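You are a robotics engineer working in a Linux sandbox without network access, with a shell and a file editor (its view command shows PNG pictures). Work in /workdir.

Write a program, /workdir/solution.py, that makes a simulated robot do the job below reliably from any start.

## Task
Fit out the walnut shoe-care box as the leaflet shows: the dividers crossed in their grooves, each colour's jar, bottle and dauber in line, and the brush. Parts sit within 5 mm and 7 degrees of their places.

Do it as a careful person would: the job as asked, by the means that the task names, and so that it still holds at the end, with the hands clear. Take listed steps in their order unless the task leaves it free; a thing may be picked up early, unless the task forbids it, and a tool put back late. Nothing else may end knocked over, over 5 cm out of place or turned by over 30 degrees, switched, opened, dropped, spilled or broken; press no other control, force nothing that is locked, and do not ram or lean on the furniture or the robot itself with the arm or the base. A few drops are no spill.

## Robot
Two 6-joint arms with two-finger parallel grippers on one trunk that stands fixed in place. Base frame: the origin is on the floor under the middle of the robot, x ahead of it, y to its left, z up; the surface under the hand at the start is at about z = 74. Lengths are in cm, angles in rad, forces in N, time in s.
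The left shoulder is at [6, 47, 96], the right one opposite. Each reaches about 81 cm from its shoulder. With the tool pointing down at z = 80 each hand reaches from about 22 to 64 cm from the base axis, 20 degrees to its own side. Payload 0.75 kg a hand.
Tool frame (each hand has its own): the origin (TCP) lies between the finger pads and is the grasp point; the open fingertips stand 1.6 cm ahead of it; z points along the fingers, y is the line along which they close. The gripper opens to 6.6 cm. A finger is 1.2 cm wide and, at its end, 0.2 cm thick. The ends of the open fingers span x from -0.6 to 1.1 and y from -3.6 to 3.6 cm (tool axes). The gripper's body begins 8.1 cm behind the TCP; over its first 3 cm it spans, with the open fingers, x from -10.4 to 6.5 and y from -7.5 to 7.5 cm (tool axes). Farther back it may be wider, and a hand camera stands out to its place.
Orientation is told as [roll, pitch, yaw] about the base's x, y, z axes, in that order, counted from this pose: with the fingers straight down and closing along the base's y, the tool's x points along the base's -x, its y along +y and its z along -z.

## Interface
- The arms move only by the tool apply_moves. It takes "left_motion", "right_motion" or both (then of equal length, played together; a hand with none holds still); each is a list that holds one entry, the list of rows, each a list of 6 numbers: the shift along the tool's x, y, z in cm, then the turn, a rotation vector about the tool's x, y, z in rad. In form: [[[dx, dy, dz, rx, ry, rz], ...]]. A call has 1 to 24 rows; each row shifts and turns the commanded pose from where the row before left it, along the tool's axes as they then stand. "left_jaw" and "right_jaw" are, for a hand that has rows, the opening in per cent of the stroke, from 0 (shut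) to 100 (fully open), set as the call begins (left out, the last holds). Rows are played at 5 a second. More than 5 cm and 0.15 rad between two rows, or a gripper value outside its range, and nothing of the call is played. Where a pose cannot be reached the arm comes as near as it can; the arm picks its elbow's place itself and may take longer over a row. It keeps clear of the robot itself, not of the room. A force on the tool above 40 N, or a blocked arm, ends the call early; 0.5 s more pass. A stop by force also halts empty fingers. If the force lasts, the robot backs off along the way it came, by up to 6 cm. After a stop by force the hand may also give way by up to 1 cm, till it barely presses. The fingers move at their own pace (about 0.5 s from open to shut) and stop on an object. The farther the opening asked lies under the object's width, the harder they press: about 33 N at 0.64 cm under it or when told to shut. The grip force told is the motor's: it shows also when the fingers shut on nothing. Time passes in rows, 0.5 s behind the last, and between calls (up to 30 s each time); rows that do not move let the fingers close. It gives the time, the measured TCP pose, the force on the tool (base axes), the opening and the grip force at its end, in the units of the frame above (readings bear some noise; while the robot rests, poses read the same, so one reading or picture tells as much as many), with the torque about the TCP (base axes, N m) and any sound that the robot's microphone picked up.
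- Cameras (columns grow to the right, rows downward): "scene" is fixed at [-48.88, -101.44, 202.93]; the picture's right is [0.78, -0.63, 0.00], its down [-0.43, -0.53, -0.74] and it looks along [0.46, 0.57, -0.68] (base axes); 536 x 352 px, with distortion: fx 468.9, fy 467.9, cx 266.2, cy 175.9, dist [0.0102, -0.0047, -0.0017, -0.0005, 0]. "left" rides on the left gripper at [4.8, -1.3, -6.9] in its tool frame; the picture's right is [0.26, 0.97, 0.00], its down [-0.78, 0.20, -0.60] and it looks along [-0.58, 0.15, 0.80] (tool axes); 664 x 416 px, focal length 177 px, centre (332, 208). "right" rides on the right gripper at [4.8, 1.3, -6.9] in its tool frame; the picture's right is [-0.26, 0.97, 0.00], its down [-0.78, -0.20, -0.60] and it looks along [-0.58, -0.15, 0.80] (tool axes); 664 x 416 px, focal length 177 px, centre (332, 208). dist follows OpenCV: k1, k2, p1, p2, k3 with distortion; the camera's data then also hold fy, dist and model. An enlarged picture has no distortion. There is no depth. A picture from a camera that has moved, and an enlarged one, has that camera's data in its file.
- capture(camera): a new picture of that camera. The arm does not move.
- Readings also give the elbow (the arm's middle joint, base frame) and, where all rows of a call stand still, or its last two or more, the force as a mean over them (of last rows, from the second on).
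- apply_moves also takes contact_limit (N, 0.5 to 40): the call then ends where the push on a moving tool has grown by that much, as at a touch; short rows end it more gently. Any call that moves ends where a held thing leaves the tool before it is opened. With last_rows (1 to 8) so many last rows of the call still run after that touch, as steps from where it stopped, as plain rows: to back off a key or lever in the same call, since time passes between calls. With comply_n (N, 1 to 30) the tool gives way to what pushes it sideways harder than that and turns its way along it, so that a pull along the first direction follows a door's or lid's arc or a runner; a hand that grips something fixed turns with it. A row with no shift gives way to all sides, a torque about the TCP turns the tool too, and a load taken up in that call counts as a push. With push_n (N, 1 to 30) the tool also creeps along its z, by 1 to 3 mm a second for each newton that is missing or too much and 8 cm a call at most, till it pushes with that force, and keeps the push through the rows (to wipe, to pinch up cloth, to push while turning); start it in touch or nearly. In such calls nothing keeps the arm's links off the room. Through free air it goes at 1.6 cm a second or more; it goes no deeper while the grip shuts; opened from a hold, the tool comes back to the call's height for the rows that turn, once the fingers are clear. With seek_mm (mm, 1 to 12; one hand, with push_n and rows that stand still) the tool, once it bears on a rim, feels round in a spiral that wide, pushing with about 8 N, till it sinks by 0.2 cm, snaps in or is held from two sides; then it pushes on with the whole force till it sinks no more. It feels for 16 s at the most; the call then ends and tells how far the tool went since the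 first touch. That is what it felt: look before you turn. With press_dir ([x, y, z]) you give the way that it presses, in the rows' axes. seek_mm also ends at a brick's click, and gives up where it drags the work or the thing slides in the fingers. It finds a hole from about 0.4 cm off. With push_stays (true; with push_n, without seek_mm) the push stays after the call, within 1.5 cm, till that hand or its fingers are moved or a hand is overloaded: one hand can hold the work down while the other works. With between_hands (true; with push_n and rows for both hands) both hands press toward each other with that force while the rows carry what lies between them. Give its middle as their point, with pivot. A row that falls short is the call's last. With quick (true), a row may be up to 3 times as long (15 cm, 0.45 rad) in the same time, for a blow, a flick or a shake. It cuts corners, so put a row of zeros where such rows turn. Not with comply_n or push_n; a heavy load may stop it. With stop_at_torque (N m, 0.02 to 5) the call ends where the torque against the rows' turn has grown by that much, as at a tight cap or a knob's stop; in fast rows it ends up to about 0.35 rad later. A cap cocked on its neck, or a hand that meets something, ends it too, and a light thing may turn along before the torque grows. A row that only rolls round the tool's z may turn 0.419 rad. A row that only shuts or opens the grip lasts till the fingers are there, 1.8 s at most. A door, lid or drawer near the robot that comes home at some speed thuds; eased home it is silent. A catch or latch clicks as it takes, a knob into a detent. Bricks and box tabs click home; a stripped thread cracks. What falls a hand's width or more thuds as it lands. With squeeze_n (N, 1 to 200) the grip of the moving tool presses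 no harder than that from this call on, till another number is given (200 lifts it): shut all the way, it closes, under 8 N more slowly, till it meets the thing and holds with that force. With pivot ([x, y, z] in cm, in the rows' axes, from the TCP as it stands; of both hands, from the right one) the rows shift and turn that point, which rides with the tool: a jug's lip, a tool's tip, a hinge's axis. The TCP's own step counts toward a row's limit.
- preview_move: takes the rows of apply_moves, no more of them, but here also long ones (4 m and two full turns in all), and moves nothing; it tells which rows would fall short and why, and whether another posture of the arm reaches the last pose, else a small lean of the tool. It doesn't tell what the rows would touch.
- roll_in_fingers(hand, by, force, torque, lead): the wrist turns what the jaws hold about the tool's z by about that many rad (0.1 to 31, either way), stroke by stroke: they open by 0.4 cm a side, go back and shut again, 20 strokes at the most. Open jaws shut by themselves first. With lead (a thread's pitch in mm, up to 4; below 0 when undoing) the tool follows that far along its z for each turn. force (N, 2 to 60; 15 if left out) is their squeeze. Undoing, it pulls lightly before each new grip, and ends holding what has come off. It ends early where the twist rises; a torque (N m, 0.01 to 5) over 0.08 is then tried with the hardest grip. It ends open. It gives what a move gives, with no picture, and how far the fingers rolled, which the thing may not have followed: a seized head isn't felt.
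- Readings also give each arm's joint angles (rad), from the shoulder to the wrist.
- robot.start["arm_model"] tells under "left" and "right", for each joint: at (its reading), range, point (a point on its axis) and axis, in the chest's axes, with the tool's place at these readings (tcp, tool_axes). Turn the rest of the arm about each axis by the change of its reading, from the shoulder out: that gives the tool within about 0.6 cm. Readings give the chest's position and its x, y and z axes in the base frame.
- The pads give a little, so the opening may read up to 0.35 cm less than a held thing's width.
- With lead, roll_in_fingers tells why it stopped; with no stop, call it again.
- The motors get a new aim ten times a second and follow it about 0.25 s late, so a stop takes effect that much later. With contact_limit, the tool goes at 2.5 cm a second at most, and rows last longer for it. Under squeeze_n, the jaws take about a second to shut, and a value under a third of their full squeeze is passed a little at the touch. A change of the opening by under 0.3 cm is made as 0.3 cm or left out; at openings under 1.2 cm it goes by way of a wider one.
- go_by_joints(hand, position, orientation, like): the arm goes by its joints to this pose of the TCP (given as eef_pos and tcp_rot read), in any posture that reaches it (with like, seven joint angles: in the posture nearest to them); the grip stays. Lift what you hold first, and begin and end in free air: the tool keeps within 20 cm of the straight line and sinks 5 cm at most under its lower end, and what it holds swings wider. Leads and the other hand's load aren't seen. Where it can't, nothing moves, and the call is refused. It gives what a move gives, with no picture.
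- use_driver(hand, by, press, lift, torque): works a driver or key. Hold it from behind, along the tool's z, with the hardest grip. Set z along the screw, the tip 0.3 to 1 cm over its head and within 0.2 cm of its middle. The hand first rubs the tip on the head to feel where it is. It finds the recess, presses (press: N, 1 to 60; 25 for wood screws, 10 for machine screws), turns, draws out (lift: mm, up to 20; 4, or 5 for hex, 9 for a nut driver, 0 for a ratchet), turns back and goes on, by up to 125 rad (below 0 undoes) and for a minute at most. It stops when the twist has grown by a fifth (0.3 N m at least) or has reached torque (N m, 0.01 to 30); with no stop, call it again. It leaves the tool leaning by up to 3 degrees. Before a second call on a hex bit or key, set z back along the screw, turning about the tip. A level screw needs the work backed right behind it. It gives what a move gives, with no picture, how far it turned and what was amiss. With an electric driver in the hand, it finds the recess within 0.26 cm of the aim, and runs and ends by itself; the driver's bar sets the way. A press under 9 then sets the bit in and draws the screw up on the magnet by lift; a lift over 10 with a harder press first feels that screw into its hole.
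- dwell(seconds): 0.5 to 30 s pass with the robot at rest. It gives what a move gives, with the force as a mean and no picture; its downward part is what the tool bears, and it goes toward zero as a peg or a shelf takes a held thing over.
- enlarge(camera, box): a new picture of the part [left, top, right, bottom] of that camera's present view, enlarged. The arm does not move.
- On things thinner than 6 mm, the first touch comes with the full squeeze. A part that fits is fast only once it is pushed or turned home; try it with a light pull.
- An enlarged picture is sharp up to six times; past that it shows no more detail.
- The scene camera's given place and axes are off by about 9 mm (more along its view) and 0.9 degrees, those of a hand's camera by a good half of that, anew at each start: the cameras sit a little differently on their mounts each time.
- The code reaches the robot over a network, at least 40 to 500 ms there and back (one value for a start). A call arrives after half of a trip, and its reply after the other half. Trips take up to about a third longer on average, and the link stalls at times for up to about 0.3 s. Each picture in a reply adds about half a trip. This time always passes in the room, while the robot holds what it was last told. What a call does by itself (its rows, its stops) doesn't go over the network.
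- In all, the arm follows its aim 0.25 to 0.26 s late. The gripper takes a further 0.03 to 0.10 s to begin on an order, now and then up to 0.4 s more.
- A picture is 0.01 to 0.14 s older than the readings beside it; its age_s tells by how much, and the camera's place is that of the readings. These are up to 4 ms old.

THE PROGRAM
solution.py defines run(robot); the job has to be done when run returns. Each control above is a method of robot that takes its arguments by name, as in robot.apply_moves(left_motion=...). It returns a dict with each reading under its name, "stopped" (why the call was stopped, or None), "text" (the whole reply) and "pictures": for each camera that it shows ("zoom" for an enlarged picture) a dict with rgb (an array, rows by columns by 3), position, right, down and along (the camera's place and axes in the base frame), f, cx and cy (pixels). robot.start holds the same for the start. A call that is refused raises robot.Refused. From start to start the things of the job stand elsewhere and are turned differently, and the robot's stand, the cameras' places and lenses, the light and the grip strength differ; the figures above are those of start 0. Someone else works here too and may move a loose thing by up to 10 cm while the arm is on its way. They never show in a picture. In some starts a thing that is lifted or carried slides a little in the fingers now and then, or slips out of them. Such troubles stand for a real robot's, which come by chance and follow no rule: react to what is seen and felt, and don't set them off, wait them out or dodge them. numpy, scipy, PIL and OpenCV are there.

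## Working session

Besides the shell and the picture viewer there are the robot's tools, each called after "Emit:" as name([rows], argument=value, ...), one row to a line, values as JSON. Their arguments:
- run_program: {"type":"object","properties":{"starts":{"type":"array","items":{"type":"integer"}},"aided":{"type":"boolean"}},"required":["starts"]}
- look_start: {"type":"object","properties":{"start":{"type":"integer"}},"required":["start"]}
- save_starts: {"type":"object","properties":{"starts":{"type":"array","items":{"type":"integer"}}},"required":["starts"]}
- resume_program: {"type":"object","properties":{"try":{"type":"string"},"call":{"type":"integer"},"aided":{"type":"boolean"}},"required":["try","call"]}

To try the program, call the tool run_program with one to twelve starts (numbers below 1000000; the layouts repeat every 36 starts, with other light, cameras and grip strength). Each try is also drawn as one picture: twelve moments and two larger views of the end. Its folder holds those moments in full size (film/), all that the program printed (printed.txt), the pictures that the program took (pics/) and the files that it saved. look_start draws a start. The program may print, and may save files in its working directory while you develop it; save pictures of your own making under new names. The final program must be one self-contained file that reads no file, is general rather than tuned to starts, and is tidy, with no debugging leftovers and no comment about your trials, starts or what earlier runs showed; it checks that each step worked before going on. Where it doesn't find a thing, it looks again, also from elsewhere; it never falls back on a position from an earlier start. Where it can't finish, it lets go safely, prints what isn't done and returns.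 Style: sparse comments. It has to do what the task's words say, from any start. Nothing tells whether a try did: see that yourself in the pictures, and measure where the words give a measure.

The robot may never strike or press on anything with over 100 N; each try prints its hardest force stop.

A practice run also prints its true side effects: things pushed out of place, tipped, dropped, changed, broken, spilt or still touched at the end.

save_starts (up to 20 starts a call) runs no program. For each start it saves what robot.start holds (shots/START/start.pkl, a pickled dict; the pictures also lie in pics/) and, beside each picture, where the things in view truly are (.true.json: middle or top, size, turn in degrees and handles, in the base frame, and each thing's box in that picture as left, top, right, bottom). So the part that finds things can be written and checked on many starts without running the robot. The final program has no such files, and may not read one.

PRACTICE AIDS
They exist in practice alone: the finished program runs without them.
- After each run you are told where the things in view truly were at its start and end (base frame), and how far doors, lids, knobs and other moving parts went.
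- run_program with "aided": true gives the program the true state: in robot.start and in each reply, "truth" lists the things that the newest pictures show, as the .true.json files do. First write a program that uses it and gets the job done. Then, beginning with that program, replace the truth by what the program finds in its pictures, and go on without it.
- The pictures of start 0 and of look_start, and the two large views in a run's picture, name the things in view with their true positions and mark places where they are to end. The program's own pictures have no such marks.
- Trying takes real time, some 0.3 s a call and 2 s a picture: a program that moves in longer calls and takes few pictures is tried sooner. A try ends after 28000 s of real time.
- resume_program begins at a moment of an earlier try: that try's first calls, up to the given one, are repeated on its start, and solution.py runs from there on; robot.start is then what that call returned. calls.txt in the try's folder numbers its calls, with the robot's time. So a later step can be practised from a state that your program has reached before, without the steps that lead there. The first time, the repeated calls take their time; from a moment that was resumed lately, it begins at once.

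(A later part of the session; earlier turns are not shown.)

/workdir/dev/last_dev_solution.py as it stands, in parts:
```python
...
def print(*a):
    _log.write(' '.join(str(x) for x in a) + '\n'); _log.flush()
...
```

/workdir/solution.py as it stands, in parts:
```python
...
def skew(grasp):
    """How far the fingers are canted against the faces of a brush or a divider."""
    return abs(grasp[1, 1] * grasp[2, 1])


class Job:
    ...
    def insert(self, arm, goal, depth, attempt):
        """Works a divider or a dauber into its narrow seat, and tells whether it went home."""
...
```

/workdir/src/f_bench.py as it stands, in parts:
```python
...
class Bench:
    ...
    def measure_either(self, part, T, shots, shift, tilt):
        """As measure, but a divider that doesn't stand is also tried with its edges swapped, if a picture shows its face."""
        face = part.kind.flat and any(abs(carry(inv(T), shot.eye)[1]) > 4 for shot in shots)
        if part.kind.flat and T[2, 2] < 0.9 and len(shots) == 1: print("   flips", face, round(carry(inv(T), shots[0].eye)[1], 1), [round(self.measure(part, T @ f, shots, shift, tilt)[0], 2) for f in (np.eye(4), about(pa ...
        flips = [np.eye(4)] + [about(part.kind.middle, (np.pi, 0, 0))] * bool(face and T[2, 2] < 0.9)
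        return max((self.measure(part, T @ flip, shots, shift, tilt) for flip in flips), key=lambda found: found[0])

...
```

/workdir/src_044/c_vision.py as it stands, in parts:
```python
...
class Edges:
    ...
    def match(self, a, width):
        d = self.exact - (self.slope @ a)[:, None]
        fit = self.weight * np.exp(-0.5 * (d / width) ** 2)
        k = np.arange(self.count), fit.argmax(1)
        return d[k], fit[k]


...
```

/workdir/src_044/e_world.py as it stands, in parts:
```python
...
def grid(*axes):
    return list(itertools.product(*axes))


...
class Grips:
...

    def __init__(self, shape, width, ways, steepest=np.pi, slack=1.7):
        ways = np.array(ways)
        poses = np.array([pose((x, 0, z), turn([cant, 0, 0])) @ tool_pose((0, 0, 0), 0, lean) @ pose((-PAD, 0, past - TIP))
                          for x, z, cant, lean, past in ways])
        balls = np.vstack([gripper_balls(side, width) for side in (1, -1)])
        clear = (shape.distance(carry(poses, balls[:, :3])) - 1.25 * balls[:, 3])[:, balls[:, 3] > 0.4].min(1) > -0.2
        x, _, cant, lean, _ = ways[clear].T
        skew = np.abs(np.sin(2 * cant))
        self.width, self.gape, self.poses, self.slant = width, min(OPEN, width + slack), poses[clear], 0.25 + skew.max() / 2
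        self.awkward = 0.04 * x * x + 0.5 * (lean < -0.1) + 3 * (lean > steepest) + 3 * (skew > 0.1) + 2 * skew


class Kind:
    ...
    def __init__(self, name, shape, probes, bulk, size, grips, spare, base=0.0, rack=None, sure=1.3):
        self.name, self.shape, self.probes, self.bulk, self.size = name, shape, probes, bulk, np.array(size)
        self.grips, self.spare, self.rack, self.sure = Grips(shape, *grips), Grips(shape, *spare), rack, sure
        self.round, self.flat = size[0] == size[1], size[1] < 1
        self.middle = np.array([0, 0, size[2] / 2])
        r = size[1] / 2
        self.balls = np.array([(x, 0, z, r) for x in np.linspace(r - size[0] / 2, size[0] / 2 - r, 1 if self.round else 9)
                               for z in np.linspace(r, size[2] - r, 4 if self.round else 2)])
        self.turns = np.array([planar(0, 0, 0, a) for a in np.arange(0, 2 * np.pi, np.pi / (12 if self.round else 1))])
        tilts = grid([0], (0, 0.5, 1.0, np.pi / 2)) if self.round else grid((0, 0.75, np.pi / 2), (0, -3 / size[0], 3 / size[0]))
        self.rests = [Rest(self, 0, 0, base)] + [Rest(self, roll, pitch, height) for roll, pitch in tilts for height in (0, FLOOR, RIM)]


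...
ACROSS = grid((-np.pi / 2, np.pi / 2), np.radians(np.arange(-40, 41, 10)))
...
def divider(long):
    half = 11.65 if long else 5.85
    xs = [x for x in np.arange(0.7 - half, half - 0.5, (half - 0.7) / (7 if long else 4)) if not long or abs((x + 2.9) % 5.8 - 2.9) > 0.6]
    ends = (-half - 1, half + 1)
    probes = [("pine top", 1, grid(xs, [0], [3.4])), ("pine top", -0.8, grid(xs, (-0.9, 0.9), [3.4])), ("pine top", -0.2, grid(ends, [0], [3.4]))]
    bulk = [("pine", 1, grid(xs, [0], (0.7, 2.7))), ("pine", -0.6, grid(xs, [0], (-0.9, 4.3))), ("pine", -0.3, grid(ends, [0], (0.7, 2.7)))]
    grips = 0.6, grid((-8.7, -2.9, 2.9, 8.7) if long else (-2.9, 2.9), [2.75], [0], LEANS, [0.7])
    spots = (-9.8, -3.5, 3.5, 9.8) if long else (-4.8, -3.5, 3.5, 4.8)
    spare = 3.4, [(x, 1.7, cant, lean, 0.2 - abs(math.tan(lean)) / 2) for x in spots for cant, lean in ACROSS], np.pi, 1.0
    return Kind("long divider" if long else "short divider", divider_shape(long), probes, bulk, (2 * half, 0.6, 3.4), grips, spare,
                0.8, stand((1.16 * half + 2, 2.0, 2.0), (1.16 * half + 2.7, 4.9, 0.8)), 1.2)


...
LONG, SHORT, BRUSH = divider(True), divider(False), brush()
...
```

View /workdir/view/b.png

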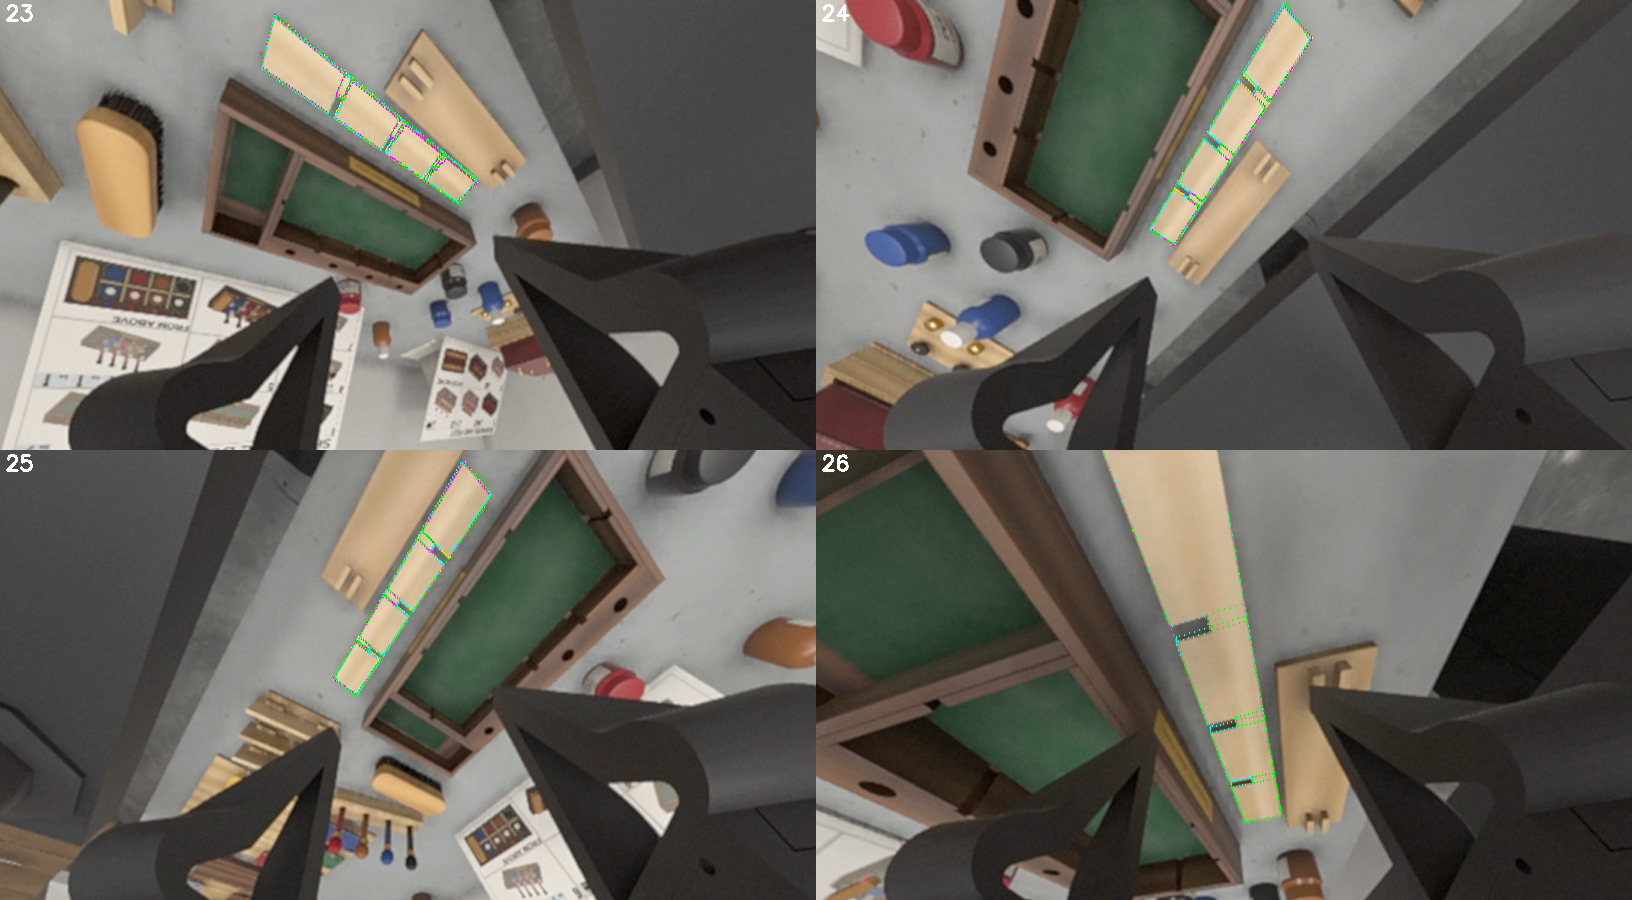

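View /workdir/view/a.png

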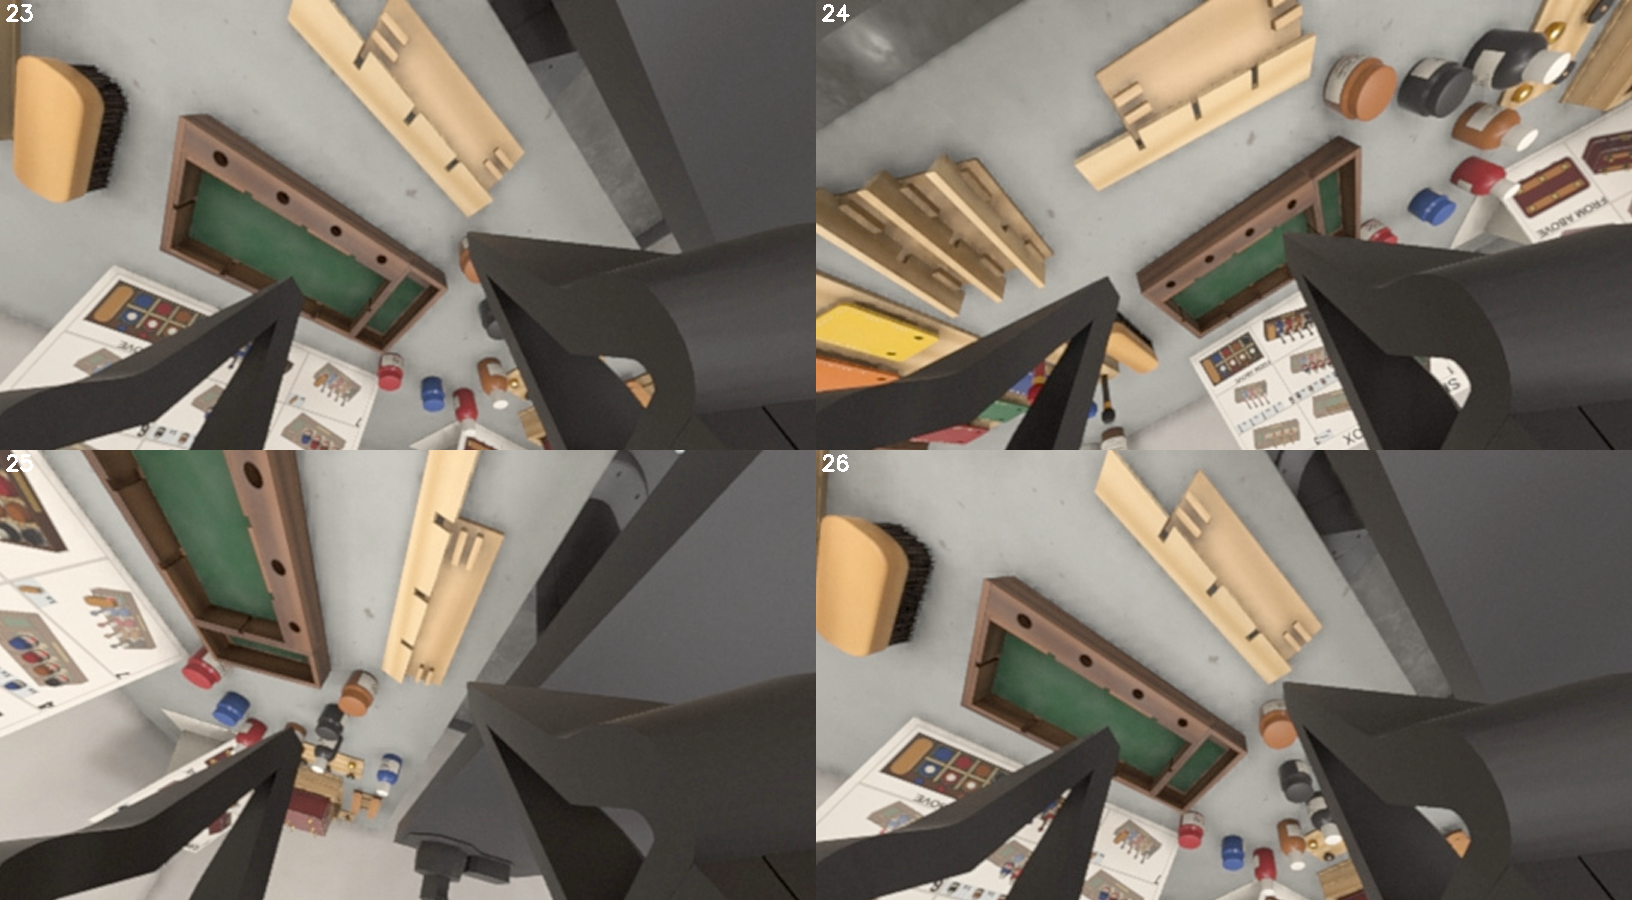

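```bash
cd /workdir && cat > dev/t61.py <<'EOF'
import glob,re,collections
C=collections.Counter(); n=0
for d in sorted(glob.glob('/workdir/runs/0[2-4]*_start*')):
    try: L=open(d+'/log.txt').read().splitlines()
    except: continue
    if any('DROP' in l for l in L) or not L or len(L)<250: continue
    n+=1; last=None; k=0; stage=''
    for i,l in enumerate(L):
        m=re.match(r'  pick (\w+ ?\w*?) (left|right)',l)
        if m: last=m.group(1); k+=1; stage='lift'
        if l.startswith('   lifted'): stage='carry'
        if l.startswith('   held'): stage='place'
        if 'MISHAP' in l and ('left the' in l):
            f=next((x for x in L[i:i+40] if x.startswith('   find')),'')
            print(d.split('/')[-1],k,last,stage,'|',f.strip()[:90]); C[last.split()[-1] if 'divider' not in last else last,stage]+=1
print(n,sum(C.values()),sorted(C.items()))
EOF
python3 dev/t61.py
```

```text
020_start10 15 blue bottle lift | find blue bottle 13 1.68 0.62 [35.78 -3.19 78.13  0.    0.    1.  ]
021_start11 12 red bottle lift | find red bottle 13 1.93 0.66 [30.24 27.43 78.    0.    0.    1.  ]
021_start3 15 black dauber place | find black dauber 13 1.18 0.39 [64.55 11.49 74.19 -1.    0.   -0.  ]
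021_start7 1 long divider lift | find long divider 28 1.36 0.51 [33.43 -5.96 76.56  0.    0.    1.  ]
021_start7 10 blue bottle lift | find blue bottle 13 2.04 0.74 [32.04 25.05 78.1   0.    0.    1.  ]
021_start7 15 black dauber place | find black dauber 13 1.03 0.32 [68.71 -5.04 74.51 -1.   -0.   -0.01]
021_start8 14 black bottle lift | find black bottle 13 2.01 0.72 [42.71 25.7  78.04  0.    0.    1.  ]
022_start16 4 short divider lift | find short divider 28 1.74 0.64 [ 34.8  -33.64  76.53   0.     0.     1.  ]
022_start16 9 brown jar lift | find brown jar 13 1.76 0.55 [29.38 17.47 76.58  0.    0.    1.  ]
022_start3 6 blue jar lift | find blue jar 13 1.81 0.56 [45.02 18.43 76.55  0.    0.    1.  ]
023_start15 9 brown jar lift | find brown jar 13 1.81 0.6 [45.74 37.07 76.59  0.    0.    1.  ]
023_start16 11 red bottle lift | find red bottle 13 1.87 0.65 [35.67 13.41 78.16  0.    0.    1.  ]
023_start26 3 short divider lift | find short divider 28 1.6 0.57 [ 47.88 -33.58  76.09   0.     0.     1.  ]
023_start26 20 brush lift | find brush 28 1.58 0.55 [ 57.   -29.25  76.56   0.     0.     1.  ]
024_start7 6 blue jar lift | find blue jar 13 1.86 0.62 [41.61 22.13 76.53  0.    0.    1.  ]
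027_start2 6 black jar carry | find black jar 13 1.16 0.32 [38.54  8.45 78.09  0.    0.    1.  ]
029_start54 11 brown bottle lift | find brown bottle 13 1.95 0 [56.91 30.33 78.03  0.    0.    1.  ]
040_start2030 10 black bottle lift | find black bottle 13 1.81 0 [40.65 -2.92 79.26  0.    0.    1.  ]
040_start2133 7 brown jar lift | find brown jar 13 1.81 0 [43.11 10.32 76.57  0.    0.    1.  ]
040_start2136 5 blue jar lift | find blue jar 13 1.76 0 [33.76 21.11 76.51  0.    0.    1.  ]
041_start2102 10 black bottle carry | find black bottle 13 1.38 0 [41.79 24.71 76.15 -1.    0.    0.01]
043_start2062 13 black bottle carry | find black bottle 13 2.03 0 [42.87 16.21 77.99  0.    0.    1.  ]
043_start2062 14 black bottle lift | find black bottle 13 2.01 0 [42.74 16.53 78.04  0.    0.    1.  ]
043_start2211 1 long divider lift | find long divider 28 1.56 0 [36.98  9.19 76.54  0.    0.    1.  ]
043_start2211 9 blue jar lift | find blue jar 13 1.89 0 [43.04 27.78 76.59  0.    0.    1.  ]
043_start2211 15 red bottle carry | find red bottle 13 1.99 0 [33.21 36.77 78.1   0.    0.    1.  ]
043_start2213 9 blue bottle carry | find blue bottle 13 1.93 0 [47.75 23.75 78.16  0.    0.    1.  ]
043_start2216 9 blue bottle lift | find blue bottle 13 1.92 0 [55.14 27.01 78.18  0.    0.    1.  ]
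044_start2225 6 red jar lift | find red jar 13 1.57 0 [65.38 -5.59 76.51  0.    0.    1.  ]
044_start2225 9 black jar lift | find black jar 13 1.73 0 [74.34 33.1  76.42  0.    0.    1.  ]
044_start2225 14 red bottle lift | find red bottle 13 1.69 0 [61.01 23.47 78.06  0.    0.    1.  ]
044_start2227 18 brush lift | find brush 28 1.86 0 [ 45.91 -27.88  76.53   0.     0.     1.  ]
044_start2229 12 red bottle carry | find red bottle 13 1.99 0 [29.81 34.14 77.97  0.    0.    1.  ]
044_start2230 8 brown jar carry | find brown jar 13 1.65 0 [29.89 12.03 76.65  0.    0.    1.  ]
044_start2230 18 brush lift | find brush 28 1.44 0 [ 57.96 -28.96  76.41   0.     0.     1.  ]
102 35 [(('bottle', 'carry'), 5), (('bottle', 'lift'), 10), (('brush', 'lift'), 3), (('dauber', 'place'), 2), (('jar', 'carry'), 2), (('jar', 'lift'), 9), (('long divider', 'lift'), 2), (('short divider', 'lift'), 2)]
```

```bash
cd /workdir && python3 - <<'EOF'
import sys; sys.path.insert(0,'dev')
p='src/e_world.py'
s=open(p).read()
def sub(a,b):
    global s
    assert s.count(a)==1,a
    s=s.replace(a,b)
sub("steepest=np.pi, slack=1.7):","steepest=np.pi, slack=1.7, slant=0.25):")
sub("poses[clear], 0.25 + skew.max() / 2","poses[clear], slant + skew.max() / 2")
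sub("for cant, lean in ACROSS], np.pi, 1.0\n","for cant, lean in ACROSS], np.pi, 1.0, 0.55\n")
sub("grid((0, 0.75, np.pi / 2), (0, -3 / size[0], 3 / size[0]))\n","grid((0, 0.75, np.pi / 2), (0, -3 / size[0], 3 / size[0]))\n        tilts += [(1.2, 0)] * self.flat\n")
open(p,'w').write(s)
p='src/f_bench.py'
s=open(p).read()
import re
s=''.join(l for l in s.splitlines(True) if 'print("   flips"' not in l)
open(p,'w').write(s)
EOF
sed -i 's/^_todo = .*/_todo = ["long", "short"]/' dev/drop2.py; ./build.sh dev/hook.py dev/drop2.py dev/main_exp.py; cd dev; python3 -c "
import sys; sys.path.insert(0,'..')
import os; os.chdir('/tmp')
import importlib.util as u
sp=u.spec_from_file_location('s','/workdir/solution.py'); m=u.module_from_spec(sp); sp.loader.exec_module(m)
print(len(m.LONG.rests), len(m.BRUSH.rests), m.LONG.spare.slant, type(m.LONG.flat))"
```

```text
31 28 0.5500000000000002 <class 'bool'>
```

Emit:
run_program(starts=[2309,2311,2313,2315,2317,2319], aided=true)

```text
start 2309: the program ran to its end; ended at 264 s after 97 calls; force stops 0; side effects: none; picture: runs/047_start2309/film.png
truly, at the start (base frame, cm): walnut shoe-care box middle [48.3, -8.7, 76.2], turned 96.0 degrees; long divider middle [26.7, -7.3, 76.5], turned -89.0 degrees; short divider middle [29.5, -30.2, 76.5], turned -13.0 degrees; short divider middle [28.5, -34.2, 76.5], turned -13.0 degrees; short divider middle [27.6, -38.3, 76.5], turned -13.0 degrees; black polish jar middle [38.7, 15.4, 76.6], turned -133.0 degrees; black tint bottle middle [39.6, 23.9, 78.2], turned 46.0 degrees; black dauber middle [55.6, -40.0, 79.8], turned -92.0 degrees; brown polish jar middle [34.5, 5.8, 76.6], turned -83.0 degrees; brown tint bottle middle [47.5, 25.9, 78.2],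 turned -108.0 degrees; brown dauber middle [47.2, -39.8, 79.8], turned -92.0 degrees; red polish jar middle [58.6, 11.7, 76.6], turned -100.0 degrees; red tint bottle middle [56.7, 29.4, 78.2], turned 78.0 degrees; red dauber middle [43.0, -39.7, 79.8], turned -92.0 degrees; blue polish jar middle [58.4, 21.9, 76.6], turned 171.0 degrees; blue tint bottle middle [26.5, 25.6, 78.2], turned 40.0 degrees
truly, at the end (base frame, cm): walnut shoe-care box middle [48.3, -8.7, 76.2], turned 96.0 degrees; long divider middle [29.6, -10.1, 74.9], turned -89.0 degrees; short divider middle [29.5, -30.2, 76.5], turned -13.0 degrees; short divider middle [28.5, -34.2, 76.5], turned -13.0 degrees; short divider middle [27.6, -38.3, 76.5], turned -13.0 degrees; black polish jar middle [38.7, 15.4, 76.6], turned -133.0 degrees; black tint bottle middle [39.6, 23.9, 78.2], turned 46.0 degrees; black dauber middle [55.6, -40.0, 79.8], turned -92.0 degrees; brown polish jar middle [34.5, 5.8, 76.6], turned -83.0 degrees; brown tint bottle middle [47.5, 25.9, 78.2], turned -108.0 degrees; brown dauber middle [47.2, -39.8, 79.8], turned -92.0 degrees; red polish jar middle [58.6, 11.7, 76.6], turned -100.0 degrees; red tint bottle middle [56.7, 29.4, 78.2], turned 78.0 degrees; red dauber middle [43.0, -39.7, 79.8], turned -92.0 degrees; blue polish jar middle [58.4, 21.9, 76.6], turned 171.0 degrees; blue tint bottle middle [26.5, 25.6, 78.2], turned 40.0 degrees

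start 2311: the program ran to its end; ended at 489 s after 237 calls; force stops 0; side effects: none; picture: runs/047_start2311/film.png
truly, at the start (base frame, cm): walnut shoe-care box middle [49.5, -2.4, 76.2], turned -87.0 degrees; long divider middle [33.4, -6.3, 76.5], turned -102.0 degrees; short divider middle [38.9, -23.7, 76.5], turned -21.0 degrees; short divider middle [37.4, -27.7, 76.5], turned -21.0 degrees; short divider middle [35.9, -31.6, 76.5], turned -21.0 degrees; black polish jar middle [52.4, 20.3, 76.6], turned -84.0 degrees; black tint bottle middle [41.1, 30.1, 78.2], turned 111.0 degrees; black dauber middle [61.1, -35.0, 79.8], turned -88.0 degrees; brown polish jar middle [30.8, 13.5, 76.6], turned -79.0 degrees; brown tint bottle middle [51.5, 30.2, 78.2], turned 159.0 degrees; brown dauber middle [52.7, -35.3, 79.8], turned -88.0 degrees; red polish jar middle [62.9, -5.3, 76.6], turned 168.0 degrees; red tint bottle middle [62.6, 20.5, 78.2], turned 61.0 degrees; red dauber middle [48.5, -35.5, 79.8], turned -88.0 degrees; blue polish jar middle [44.8, 18.3, 76.6], turned -48.0 degrees; blue tint bottle middle [32.1, 25.1, 78.2], turned 96.0 degrees
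truly, at the end (base frame, cm): walnut shoe-care box middle [49.4, -2.3, 76.2], turned -87.0 degrees; long divider middle [48.1, 0.3, 76.7], turned -87.0 degrees; short divider middle [47.8, 6.1, 76.7], turned 3.0 degrees; short divider middle [48.4, -5.4, 76.7], turned 3.0 degrees; short divider middle [48.1, 0.3, 76.7], turned 3.0 degrees; black polish jar middle [52.4, 20.3, 76.6], turned -84.0 degrees; black tint bottle middle [41.1, 30.1, 78.2], turned 111.0 degrees; black dauber middle [61.1, -35.0, 79.8], turned -88.0 degrees; brown polish jar middle [30.8, 13.5, 76.6], turned -79.0 degrees; brown tint bottle middle [51.5, 30.2, 78.2], turned 159.0 degrees; brown dauber middle [52.7, -35.3, 79.8], turned -88.0 degrees; red polish jar middle [62.9, -5.3, 76.6], turned 168.0 degrees; red tint bottle middle [62.6, 20.5, 78.2], turned 61.0 degrees; red dauber middle [48.5, -35.5, 79.8], turned -88.0 degrees; blue polish jar middle [44.8, 18.3, 76.6], turned -48.0 degrees; blue tint bottle middle [32.1, 25.1, 78.2], turned 96.0 degrees

start 2313: the program ran to its end; ended at 325 s after 115 calls; force stops 0; side effects: none; picture: runs/047_start2313/film.png
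truly, at the start (base frame, cm): walnut shoe-care box middle [40.5, -13.6, 76.2], turned -90.0 degrees; long divider middle [27.3, -15.9, 76.5], turned -88.0 degrees; short divider middle [31.2, -33.6, 76.5], turned -2.0 degrees; short divider middle [31.1, -37.8, 76.5], turned -2.0 degrees; short divider middle [31.0, -42.0, 76.5], turned -2.0 degrees; black polish jar middle [51.5, 11.8, 76.6], turned -26.0 degrees; black tint bottle middle [30.9, 9.4, 78.2], turned -177.0 degrees; black dauber middle [53.2, -40.8, 79.8], turned -86.0 degrees; brown polish jar middle [43.9, 9.0, 76.6], turned 167.0 degrees; brown tint bottle middle [55.2, 4.4, 78.2], turned 80.0 degrees; brown dauber middle [44.9, -41.4, 79.8], turned -86.0 degrees; red polish jar middle [62.5, 20.6, 76.6], turned -49.0 degrees; red tint bottle middle [25.1, 20.9, 78.2], turned 14.0 degrees; red dauber middle [40.7, -41.7, 79.8], turned -86.0 degrees; blue polish jar middle [55.0, -3.9, 76.6], turned -162.0 degrees; blue tint bottle middle [39.4, 17.7, 78.2], turned 36.0 degrees
truly, at the end (base frame, cm): walnut shoe-care box middle [40.5, -13.6, 76.2], turned -90.0 degrees; long divider middle [20.5, -15.1, 74.3], turned -88.0 degrees; short divider middle [31.2, -33.6, 76.5], turned -2.0 degrees; short divider middle [31.1, -37.8, 76.5], turned -2.0 degrees; short divider middle [31.0, -42.0, 76.5], turned -2.0 degrees; black polish jar middle [51.5, 11.8, 76.6], turned -26.0 degrees; black tint bottle middle [30.9, 9.4, 78.2], turned -177.0 degrees; black dauber middle [53.2, -40.8, 79.8], turned -86.0 degrees; brown polish jar middle [43.9, 9.0, 76.6], turned 167.0 degrees; brown tint bottle middle [55.2, 4.4, 78.2], turned 80.0 degrees; brown dauber middle [44.9, -41.4, 79.8], turned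 -86.0 degrees; red polish jar middle [62.5, 20.6, 76.6], turned -49.0 degrees; red tint bottle middle [25.1, 20.9, 78.2], turned 14.0 degrees; red dauber middle [40.7, -41.7, 79.8], turned -86.0 degrees; blue polish jar middle [55.0, -3.9, 76.6], turned -162.0 degrees; blue tint bottle middle [39.4, 17.7, 78.2], turned 36.0 degrees

start 2315: the program ran to its end; ended at 961 s after 295 calls; force stops 0; side effects: valet long on the floor; picture: runs/047_start2315/film.png
truly, at the start (base frame, cm): walnut shoe-care box middle [47.1, 5.4, 76.2], turned -92.0 degrees; long divider middle [31.2, 3.3, 76.5], turned -98.0 degrees; short divider middle [35.6, -16.8, 76.5], turned 2.0 degrees; short divider middle [35.7, -21.0, 76.5], turned 2.0 degrees; short divider middle [35.8, -25.2, 76.5], turned 2.0 degrees; black polish jar middle [59.4, 32.0, 76.6], turned -62.0 degrees; black tint bottle middle [35.1, 35.9, 78.2], turned 72.0 degrees; black dauber middle [59.6, -23.4, 79.8], turned -94.0 degrees; brown polish jar middle [32.5, 47.0, 76.6], turned -132.0 degrees; brown tint bottle middle [59.7, 42.6, 78.2], turned 159.0 degrees; brown dauber middle [51.2, -22.8, 79.8], turned -94.0 degrees; red polish jar middle [62.6, 1.1, 76.6], turned -69.0 degrees; red tint bottle middle [31.5, 27.0, 78.2], turned -136.0 degrees; red dauber middle [47.0, -22.5, 79.8], turned -94.0 degrees; blue polish jar middle [49.9, 27.8, 76.6], turned -75.0 degrees; blue tint bottle middle [48.4, 38.2, 78.2], turned 134.0 degrees
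truly, at the end (base frame, cm): walnut shoe-care box middle [47.1, 5.4, 76.2], turned -92.0 degrees; long divider middle [25.6, 2.5, 4.2], turned -141.0 degrees; short divider middle [35.6, -16.8, 76.5], turned 2.0 degrees; short divider middle [35.7, -21.0, 76.5], turned 2.0 degrees; short divider middle [35.8, -25.2, 76.5], turned 2.0 degrees; black polish jar middle [59.4, 32.0, 76.6], turned -62.0 degrees; black tint bottle middle [35.1, 35.9, 78.2], turned 72.0 degrees; black dauber middle [59.6, -23.4, 79.8], turned -94.0 degrees; brown polish jar middle [32.5, 47.0, 76.6], turned -132.0 degrees; brown tint bottle middle [59.7, 42.6, 78.2], turned 159.0 degrees; brown dauber middle [51.2, -22.8, 79.8], turned -94.0 degrees; red polish jar middle [62.6, 1.1, 76.6], turned -69.0 degrees; red tint bottle middle [31.5, 27.0, 78.2], turned -136.0 degrees; red dauber middle [47.0, -22.5, 79.8], turned -94.0 degrees; blue polish jar middle [49.9, 27.8, 76.6], turned -75.0 degrees; blue tint bottle middle [48.4, 38.2, 78.2], turned 134.0 degrees

start 2317: the program ran to its end; ended at 852 s after 278 calls; force stops 0; side effects: none; picture: runs/047_start2317/film.png
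truly, at the start (base frame, cm): walnut shoe-care box middle [46.2, 9.8, 76.2], turned -91.0 degrees; long divider middle [31.0, 10.3, 76.5], turned -86.0 degrees; short divider middle [36.8, -16.6, 76.5], turned -10.0 degrees; short divider middle [36.1, -20.7, 76.5], turned -10.0 degrees; short divider middle [35.3, -24.9, 76.5], turned -10.0 degrees; black polish jar middle [64.8, 17.7, 76.6], turned -153.0 degrees; black tint bottle middle [40.9, 39.5, 78.2], turned 76.0 degrees; black dauber middle [59.2, -25.1, 79.8], turned -94.0 degrees; brown polish jar middle [30.5, 27.6, 76.6], turned -85.0 degrees; brown tint bottle middle [61.5, 47.1, 78.2], turned 114.0 degrees; brown dauber middle [50.8, -24.4, 79.8], turned -94.0 degrees; red polish jar middle [61.7, 9.6, 76.6], turned -57.0 degrees; red tint bottle middle [30.8, 35.5, 78.2], turned 53.0 degrees; red dauber middle [46.6, -24.1, 79.8], turned -94.0 degrees; blue polish jar middle [63.6, 25.5, 76.6], turned 66.0 degrees; blue tint bottle middle [49.5, 33.5, 78.2], turned -115.0 degrees
truly, at the end (base frame, cm): walnut shoe-care box middle [46.2, 9.8, 76.2], turned -91.0 degrees; long divider middle [7.1, 19.5, 4.9], turned -38.0 degrees; short divider middle [36.8, -16.6, 76.5], turned -10.0 degrees; short divider middle [36.1, -20.7, 76.5], turned -10.0 degrees; short divider middle [35.3, -24.9, 76.5], turned -10.0 degrees; black polish jar middle [64.8, 17.7, 76.6], turned -153.0 degrees; black tint bottle middle [40.9, 39.5, 78.2], turned 76.0 degrees; black dauber middle [59.2, -25.1, 79.8], turned -94.0 degrees; brown polish jar middle [30.5, 27.6, 76.6], turned -85.0 degrees; brown tint bottle middle [61.5, 47.1, 78.2], turned 114.0 degrees; brown dauber middle [50.8, -24.4, 79.8], turned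 -94.0 degrees; red polish jar middle [61.7, 9.6, 76.6], turned -57.0 degrees; red tint bottle middle [30.8, 35.5, 78.2], turned 53.0 degrees; red dauber middle [46.6, -24.1, 79.8], turned -94.0 degrees; blue polish jar middle [63.6, 25.5, 76.6], turned 66.0 degrees; blue tint bottle middle [49.5, 33.5, 78.2], turned -115.0 degrees

start 2319: the program ran to its end; ended at 1172 s after 492 calls; force stops 0; side effects: valet block tipped; picture: runs/047_start2319/film.png
truly, at the start (base frame, cm): walnut shoe-care box middle [53.9, 7.0, 76.2], turned -89.0 degrees; long divider middle [37.4, 9.1, 76.5], turned -70.0 degrees; short divider middle [39.3, -12.8, 76.5], turned -6.0 degrees; short divider middle [38.9, -17.0, 76.5], turned -6.0 degrees; short divider middle [38.4, -21.2, 76.5], turned -6.0 degrees; black polish jar middle [55.3, 38.2, 76.6], turned 174.0 degrees; black tint bottle middle [69.9, 13.9, 78.2], turned -153.0 degrees; black dauber middle [69.3, -23.6, 79.8], turned -85.0 degrees; brown polish jar middle [46.8, 37.4, 76.6], turned -24.0 degrees; brown tint bottle middle [37.8, 46.6, 78.2], turned -4.0 degrees; brown dauber middle [61.0, -24.4, 79.8], turned -85.0 degrees; red polish jar middle [72.9, 39.4, 76.6], turned -104.0 degrees; red tint bottle middle [34.5, 35.1, 78.2], turned 119.0 degrees; red dauber middle [56.8, -24.8, 79.8], turned -85.0 degrees; blue polish jar middle [45.1, 27.9, 76.6], turned 74.0 degrees; blue tint bottle middle [63.6, 29.0, 78.2], turned 147.0 degrees
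truly, at the end (base frame, cm): walnut shoe-care box middle [53.8, 7.1, 76.2], turned -89.0 degrees; long divider middle [52.7, 9.8, 76.7], turned -89.0 degrees; short divider middle [52.7, 15.6, 76.7], turned -180.0 degrees; short divider middle [52.7, 4.0, 76.7], turned 1.0 degrees; short divider middle [52.7, 9.8, 76.7], turned 1.0 degrees; black polish jar middle [55.3, 38.2, 76.6], turned 174.0 degrees; black tint bottle middle [69.9, 13.9, 78.2], turned -153.0 degrees; black dauber middle [70.1, -31.5, 75.8], turned 114.0 degrees; brown polish jar middle [46.8, 37.4, 76.6], turned -24.0 degrees; brown tint bottle middle [37.8, 46.6, 78.2], turned -4.0 degrees; brown dauber middle [61.7, -32.1, 76.8], turned -71.0 degrees; red polish jar middle [72.9, 39.4, 76.6], turned -104.0 degrees; red tint bottle middle [34.5, 35.1, 78.2], turned 119.0 degrees; red dauber middle [57.6, -32.5, 76.9], turned -137.0 degrees; blue polish jar middle [45.1, 27.9, 76.6], turned 74.0 degrees; blue tint bottle middle [63.6, 29.0, 78.2], turned 147.0 degrees
```

```bash
cd /workdir && grep -v "box fit" runs/047_start2319/log.txt | sed -n 45,260p | cut -c1-160 | grep -v "work\|hover\|   down\|   held"; echo; sed -n 58,100p runs/047_start2309/log.txt | grep find
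```

```text
MISHAP dropped opening 6.59 [39.1 20.1 82.3]
   [call 68 picture 23]
   [call 70 picture 24]
   [call 72 picture 25]
   find long divider 31 1.66 0 [38.04 16.8  74.61  0.    0.97  0.24]
   [call 74 picture 26]
  pick long divider left score 0.71 off [-0.04 -0.06  0.05 -0.   -0.01  0.  ] lean 0 cost 15.7  spare
   opening 3.3 [-0.119  0.074  0.057  0.002  0.002 -0.   ]
   [call 81 picture 27]
   lifted [0.63, 0.63] 206 [ 0.062 -0.008 -0.023  0.015  0.007 -0.007]
   [call 84 picture 28]
   [call 88 picture 29]
  take long divider right score 0.57 off [ 0.53 -0.15 -0.16 -0.04 -0.01 -0.07] cost 18.6
   [call 90 picture 30]
  take long divider right score 0.53 off [-0.06  0.04 -0.07 -0.    0.01  0.  ] cost 18.6
   opening 0.5 [-0.068 -0.138 -0.091  0.003  0.006 -0.01 ]
   [call 96 picture 31]
   [call 99 picture 32]
   [call 108 picture 33]
   [call 109 picture 34]
   watched [0.72, 0.72] 283 [-0.068  0.    -0.045 -0.    -0.017  0.   ]
   [call 117 picture 35]
   [call 118 picture 36]
   watched [0.7, 0.7] 274 [0.165 0.    0.06  0.    0.011 0.   ]
   [call 129 picture 37]
   [call 130 picture 38]
   watched [0.69, 0.69] 296 [ 0.056  0.    -0.065  0.     0.001 -0.   ]
MISHAP the long divider can't be put down as it is held opening 0.48 [53.   0.7 85. ]
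   [call 136 picture 39]
   [call 142 picture 40]
  placed long divider
   [call 145 picture 41]
  pick long divider left score 0.61 off [-0.04  0.01  0.01  0.    0.    0.  ] lean 8 cost 1.6  
   opening 0.48 [-0.052 -0.007 -0.151 -0.004  0.001 -0.001]
   [call 153 picture 42]
   lifted [0.61, 0.61] 93 [ 0.036 -0.004  0.061 -0.     0.     0.006]
   [call 157 picture 43]
   [call 168 picture 44]
  placed long divider
   [call 170 picture 45]
   [call 172 picture 46]
  inspect long divider 0.64 [0.065 0.003]
   [call 176 picture 47]
  pick short divider right score 0.71 off [-0.05  0.08 -0.08  0.    0.    0.01] lean 44 cost 3.5  
   opening 0.48 [-0.027 -0.082  0.024 -0.001  0.002 -0.   ]
   [call 183 picture 48]
   lifted [0.47, 0.48] 48 [-0.031  0.051  0.031 -0.008  0.001 -0.001]
DROP short divider [ 38.8 -26.9  80.4]
MISHAP dropped opening 6.59 [ 42.  -28.4  82. ]
   [call 200 picture 49]
   [call 202 picture 50]
   [call 204 picture 51]
   find short divider 31 1.29 0 [ 37.52 -18.19  76.38   0.     0.     1.  ]
   [call 207 picture 52]
   find short divider 31 1.33 0 [ 37.51 -18.18  76.37   0.     0.     1.  ]
   [call 210 picture 53]
   find short divider 31 1.34 0 [ 38.18 -14.05  76.45   0.     0.     1.  ]
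   [call 212 picture 54]
  pick short divider right score 0.4 off [-0.32 -1.13 -0.02  0.    0.   -0.03] lean 44 cost 3.8  
   opening 0.48 [ 0.05  -0.027 -0.066 -0.004  0.001  0.003]
   [call 219 picture 55]
   lifted [0.45, 0.49] 63 [ 0.408 -0.002 -0.146 -0.007 -0.013 -0.002]
   [call 223 picture 56]
   [call 231 picture 57]
   [call 232 picture 58]
   watched [0.71, 0.72] 132 [ 0.474 -0.    -0.361 -0.     0.085 -0.   ]
   [call 236 picture 59]
   [call 237 picture 60]
   watched [0.7, 0.7] 137 [ 0.103  0.    -0.035 -0.     0.02  -0.   ]
   [call 246 picture 61]
  placed short divider
   [call 249 picture 62]
  pick short divider right score 0.59 off [ 0.02 -0.18 -0.03  0.    0.   -0.  ] lean 0 cost 8.0 relay 
   opening 0.48 [-0.015  0.014 -0.046  0.001  0.    -0.001]
   [call 255 picture 63]
   lifted [0.4, 0.4] 53 [ 0.026  0.     0.016  0.003 -0.003  0.003]
   [call 260 picture 64]
   [call 266 picture 65]
  placed short divider
   [call 269 picture 66]
  pick short divider left score 0.59 off [ 0.   -0.04 -0.02  0.    0.    0.01] lean 8 cost 0.4  
   opening 0.48 [-0.027  0.008  0.063 -0.    -0.001  0.003]
   [call 278 picture 67]
   lifted [0.45, 0.45] 52 [ 0.053  0.009 -0.024 -0.001  0.004  0.004]
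   [call 282 picture 68]
   [call 293 picture 69]
  placed short divider
   [call 296 picture 70]
  pick short divider right score 0.28 off [ 0.03  0.06  0.03  0.    0.   -0.04] lean 0 cost 4.9 relay 
   opening 0.0 [ 0.046  0.027  0.105  0.001  0.001 -0.   ]
MISHAP the fingers missed the short divider opening 0.0 [ 36.4 -12.6  78.4]
   [call 306 picture 71]
  pick short divider right score 0.26 off [-0.17  0.14  0.02  0.    0.   -0.01] lean 8 cost 5.0 relay 
   opening 0.0 [-0.026  0.039 -0.064 -0.003  0.004 -0.003]
MISHAP the fingers missed the short divider opening 0.0 [ 41.9 -13.4  78.7]
   [call 316 picture 72]
   [call 318 picture 73]
   [call 320 picture 74]
   find short divider 31 1.49 0 [ 34.11 -18.01  74.12  -0.01   0.99  -0.12]
   [call 322 picture 75]
   [call 324 picture 76]
   [call 326 picture 77]
   find short divider 31 1.03 0 [ 35.38 -26.89  74.23   0.03  -1.    -0.02]
   [call 329 picture 78]
   find short divider 31 0.3 0 [ 36.3  -32.71  74.39   0.01   1.    -0.06]
   [call 332 picture 79]
   find short divider 31 0.98 0 [ 60.16 -28.02  77.21  -0.07  -0.71  -0.71]
   [call 337 picture 80]
   find short divider 31 1.06 0 [ 60.41 -28.13  76.82  -0.04   0.73   0.68]
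   [call 343 picture 81]
   find short divider 31 1.07 0 [ 60.52 -28.14  76.8   -0.05   0.71   0.7 ]
   [call 346 picture 82]
   [call 348 picture 83]
   [call 351 picture 84]
   find short divider 31 0.94 0 [ 60.73 -29.03  76.42   0.     0.     1.  ]
   [call 354 picture 85]
   find short divider 31 0.95 0 [ 60.71 -29.03  76.42   0.     0.     1.  ]
   [call 357 picture 86]
   find short divider 31 0.94 0 [ 60.71 -29.03  76.42   0.     0.     1.  ]
   [call 362 picture 87]
   find short divider 31 0.9 0 [ 60.71 -29.03  76.42   0.     0.     1.  ]
   [call 364 picture 88]
   find short divider 31 0.92 0 [ 60.71 -29.03  76.42   0.     0.     1.  ]
   [call 367 picture 89]
   [call 369 picture 90]
   [call 371 picture 91]
   [call 373 picture 92]
   [call 375 picture 93]
   [call 377 picture 94]
   [call 380 picture 95]
   [call 382 picture 96]
   [call 384 picture 97]
   [call 386 picture 98]
   [call 388 picture 99]
   [call 390 picture 100]
   find short divider 31 1.33 0 [53.05  3.79 76.81  0.1   0.27  0.96]
   [call 392 picture 101]
   [call 395 picture 102]
   [call 398 picture 103]
   find short divider 31 0.62 0 [51.07 13.29 79.52  0.13 -0.91  0.4 ]
   [call 402 picture 104]
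   find short divider 31 -0.02 0 [51.23  3.71 78.28  0.    1.   -0.08]
   [call 404 picture 105]
   find short divider 31 0.86 0 [51.44  4.03 79.24  0.01 -0.79 -0.62]
   [call 407 picture 106]
   find short divider 31 0.9 0 [51.45  4.   79.22  0.02 -0.8  -0.6 ]
   [call 410 picture 107]
   find short divider 31 0.89 0 [51.44  4.02 79.24  0.01 -0.8  -0.61]
   [call 413 picture 108]
   [call 415 picture 109]
   [call 417 picture 110]
   [call 419 picture 111]
   [call 421 picture 112]
   [call 423 picture 113]
   [call 426 picture 114]
   [call 428 picture 115]
   [call 430 picture 116]
   [call 432 picture 117]
   [call 434 picture 118]
   [call 436 picture 119]
   find short divider 31 1.13 0 [ 60.63 -27.82  77.42   0.01   0.83   0.56]
   [call 438 picture 120]
   [call 440 picture 121]
   [call 443 picture 122]
   find short divider 31 0.97 0 [ 60.69 -29.04  76.43   0.     0.     1.  ]
   [call 446 picture 123]
   find short divider 31 0.98 0 [ 60.68 -29.04  76.43   0.     0.     1.  ]
   [call 449 picture 124]

   find long divider 31 1.56 0 [ 28.84 -10.25  74.93   0.     0.84   0.54]
   find long divider 31 1.58 0 [ 28.87 -10.24  74.92   0.     0.84   0.54]
   find long divider 31 1.61 0 [ 28.87 -10.24  74.91   0.     0.84   0.54]
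   find long divider 31 1.57 0 [ 28.87 -10.25  74.93   0.     0.85   0.53]
   find long divider 31 1.61 0 [ 28.87 -10.26  74.91   0.     0.84   0.54]
```

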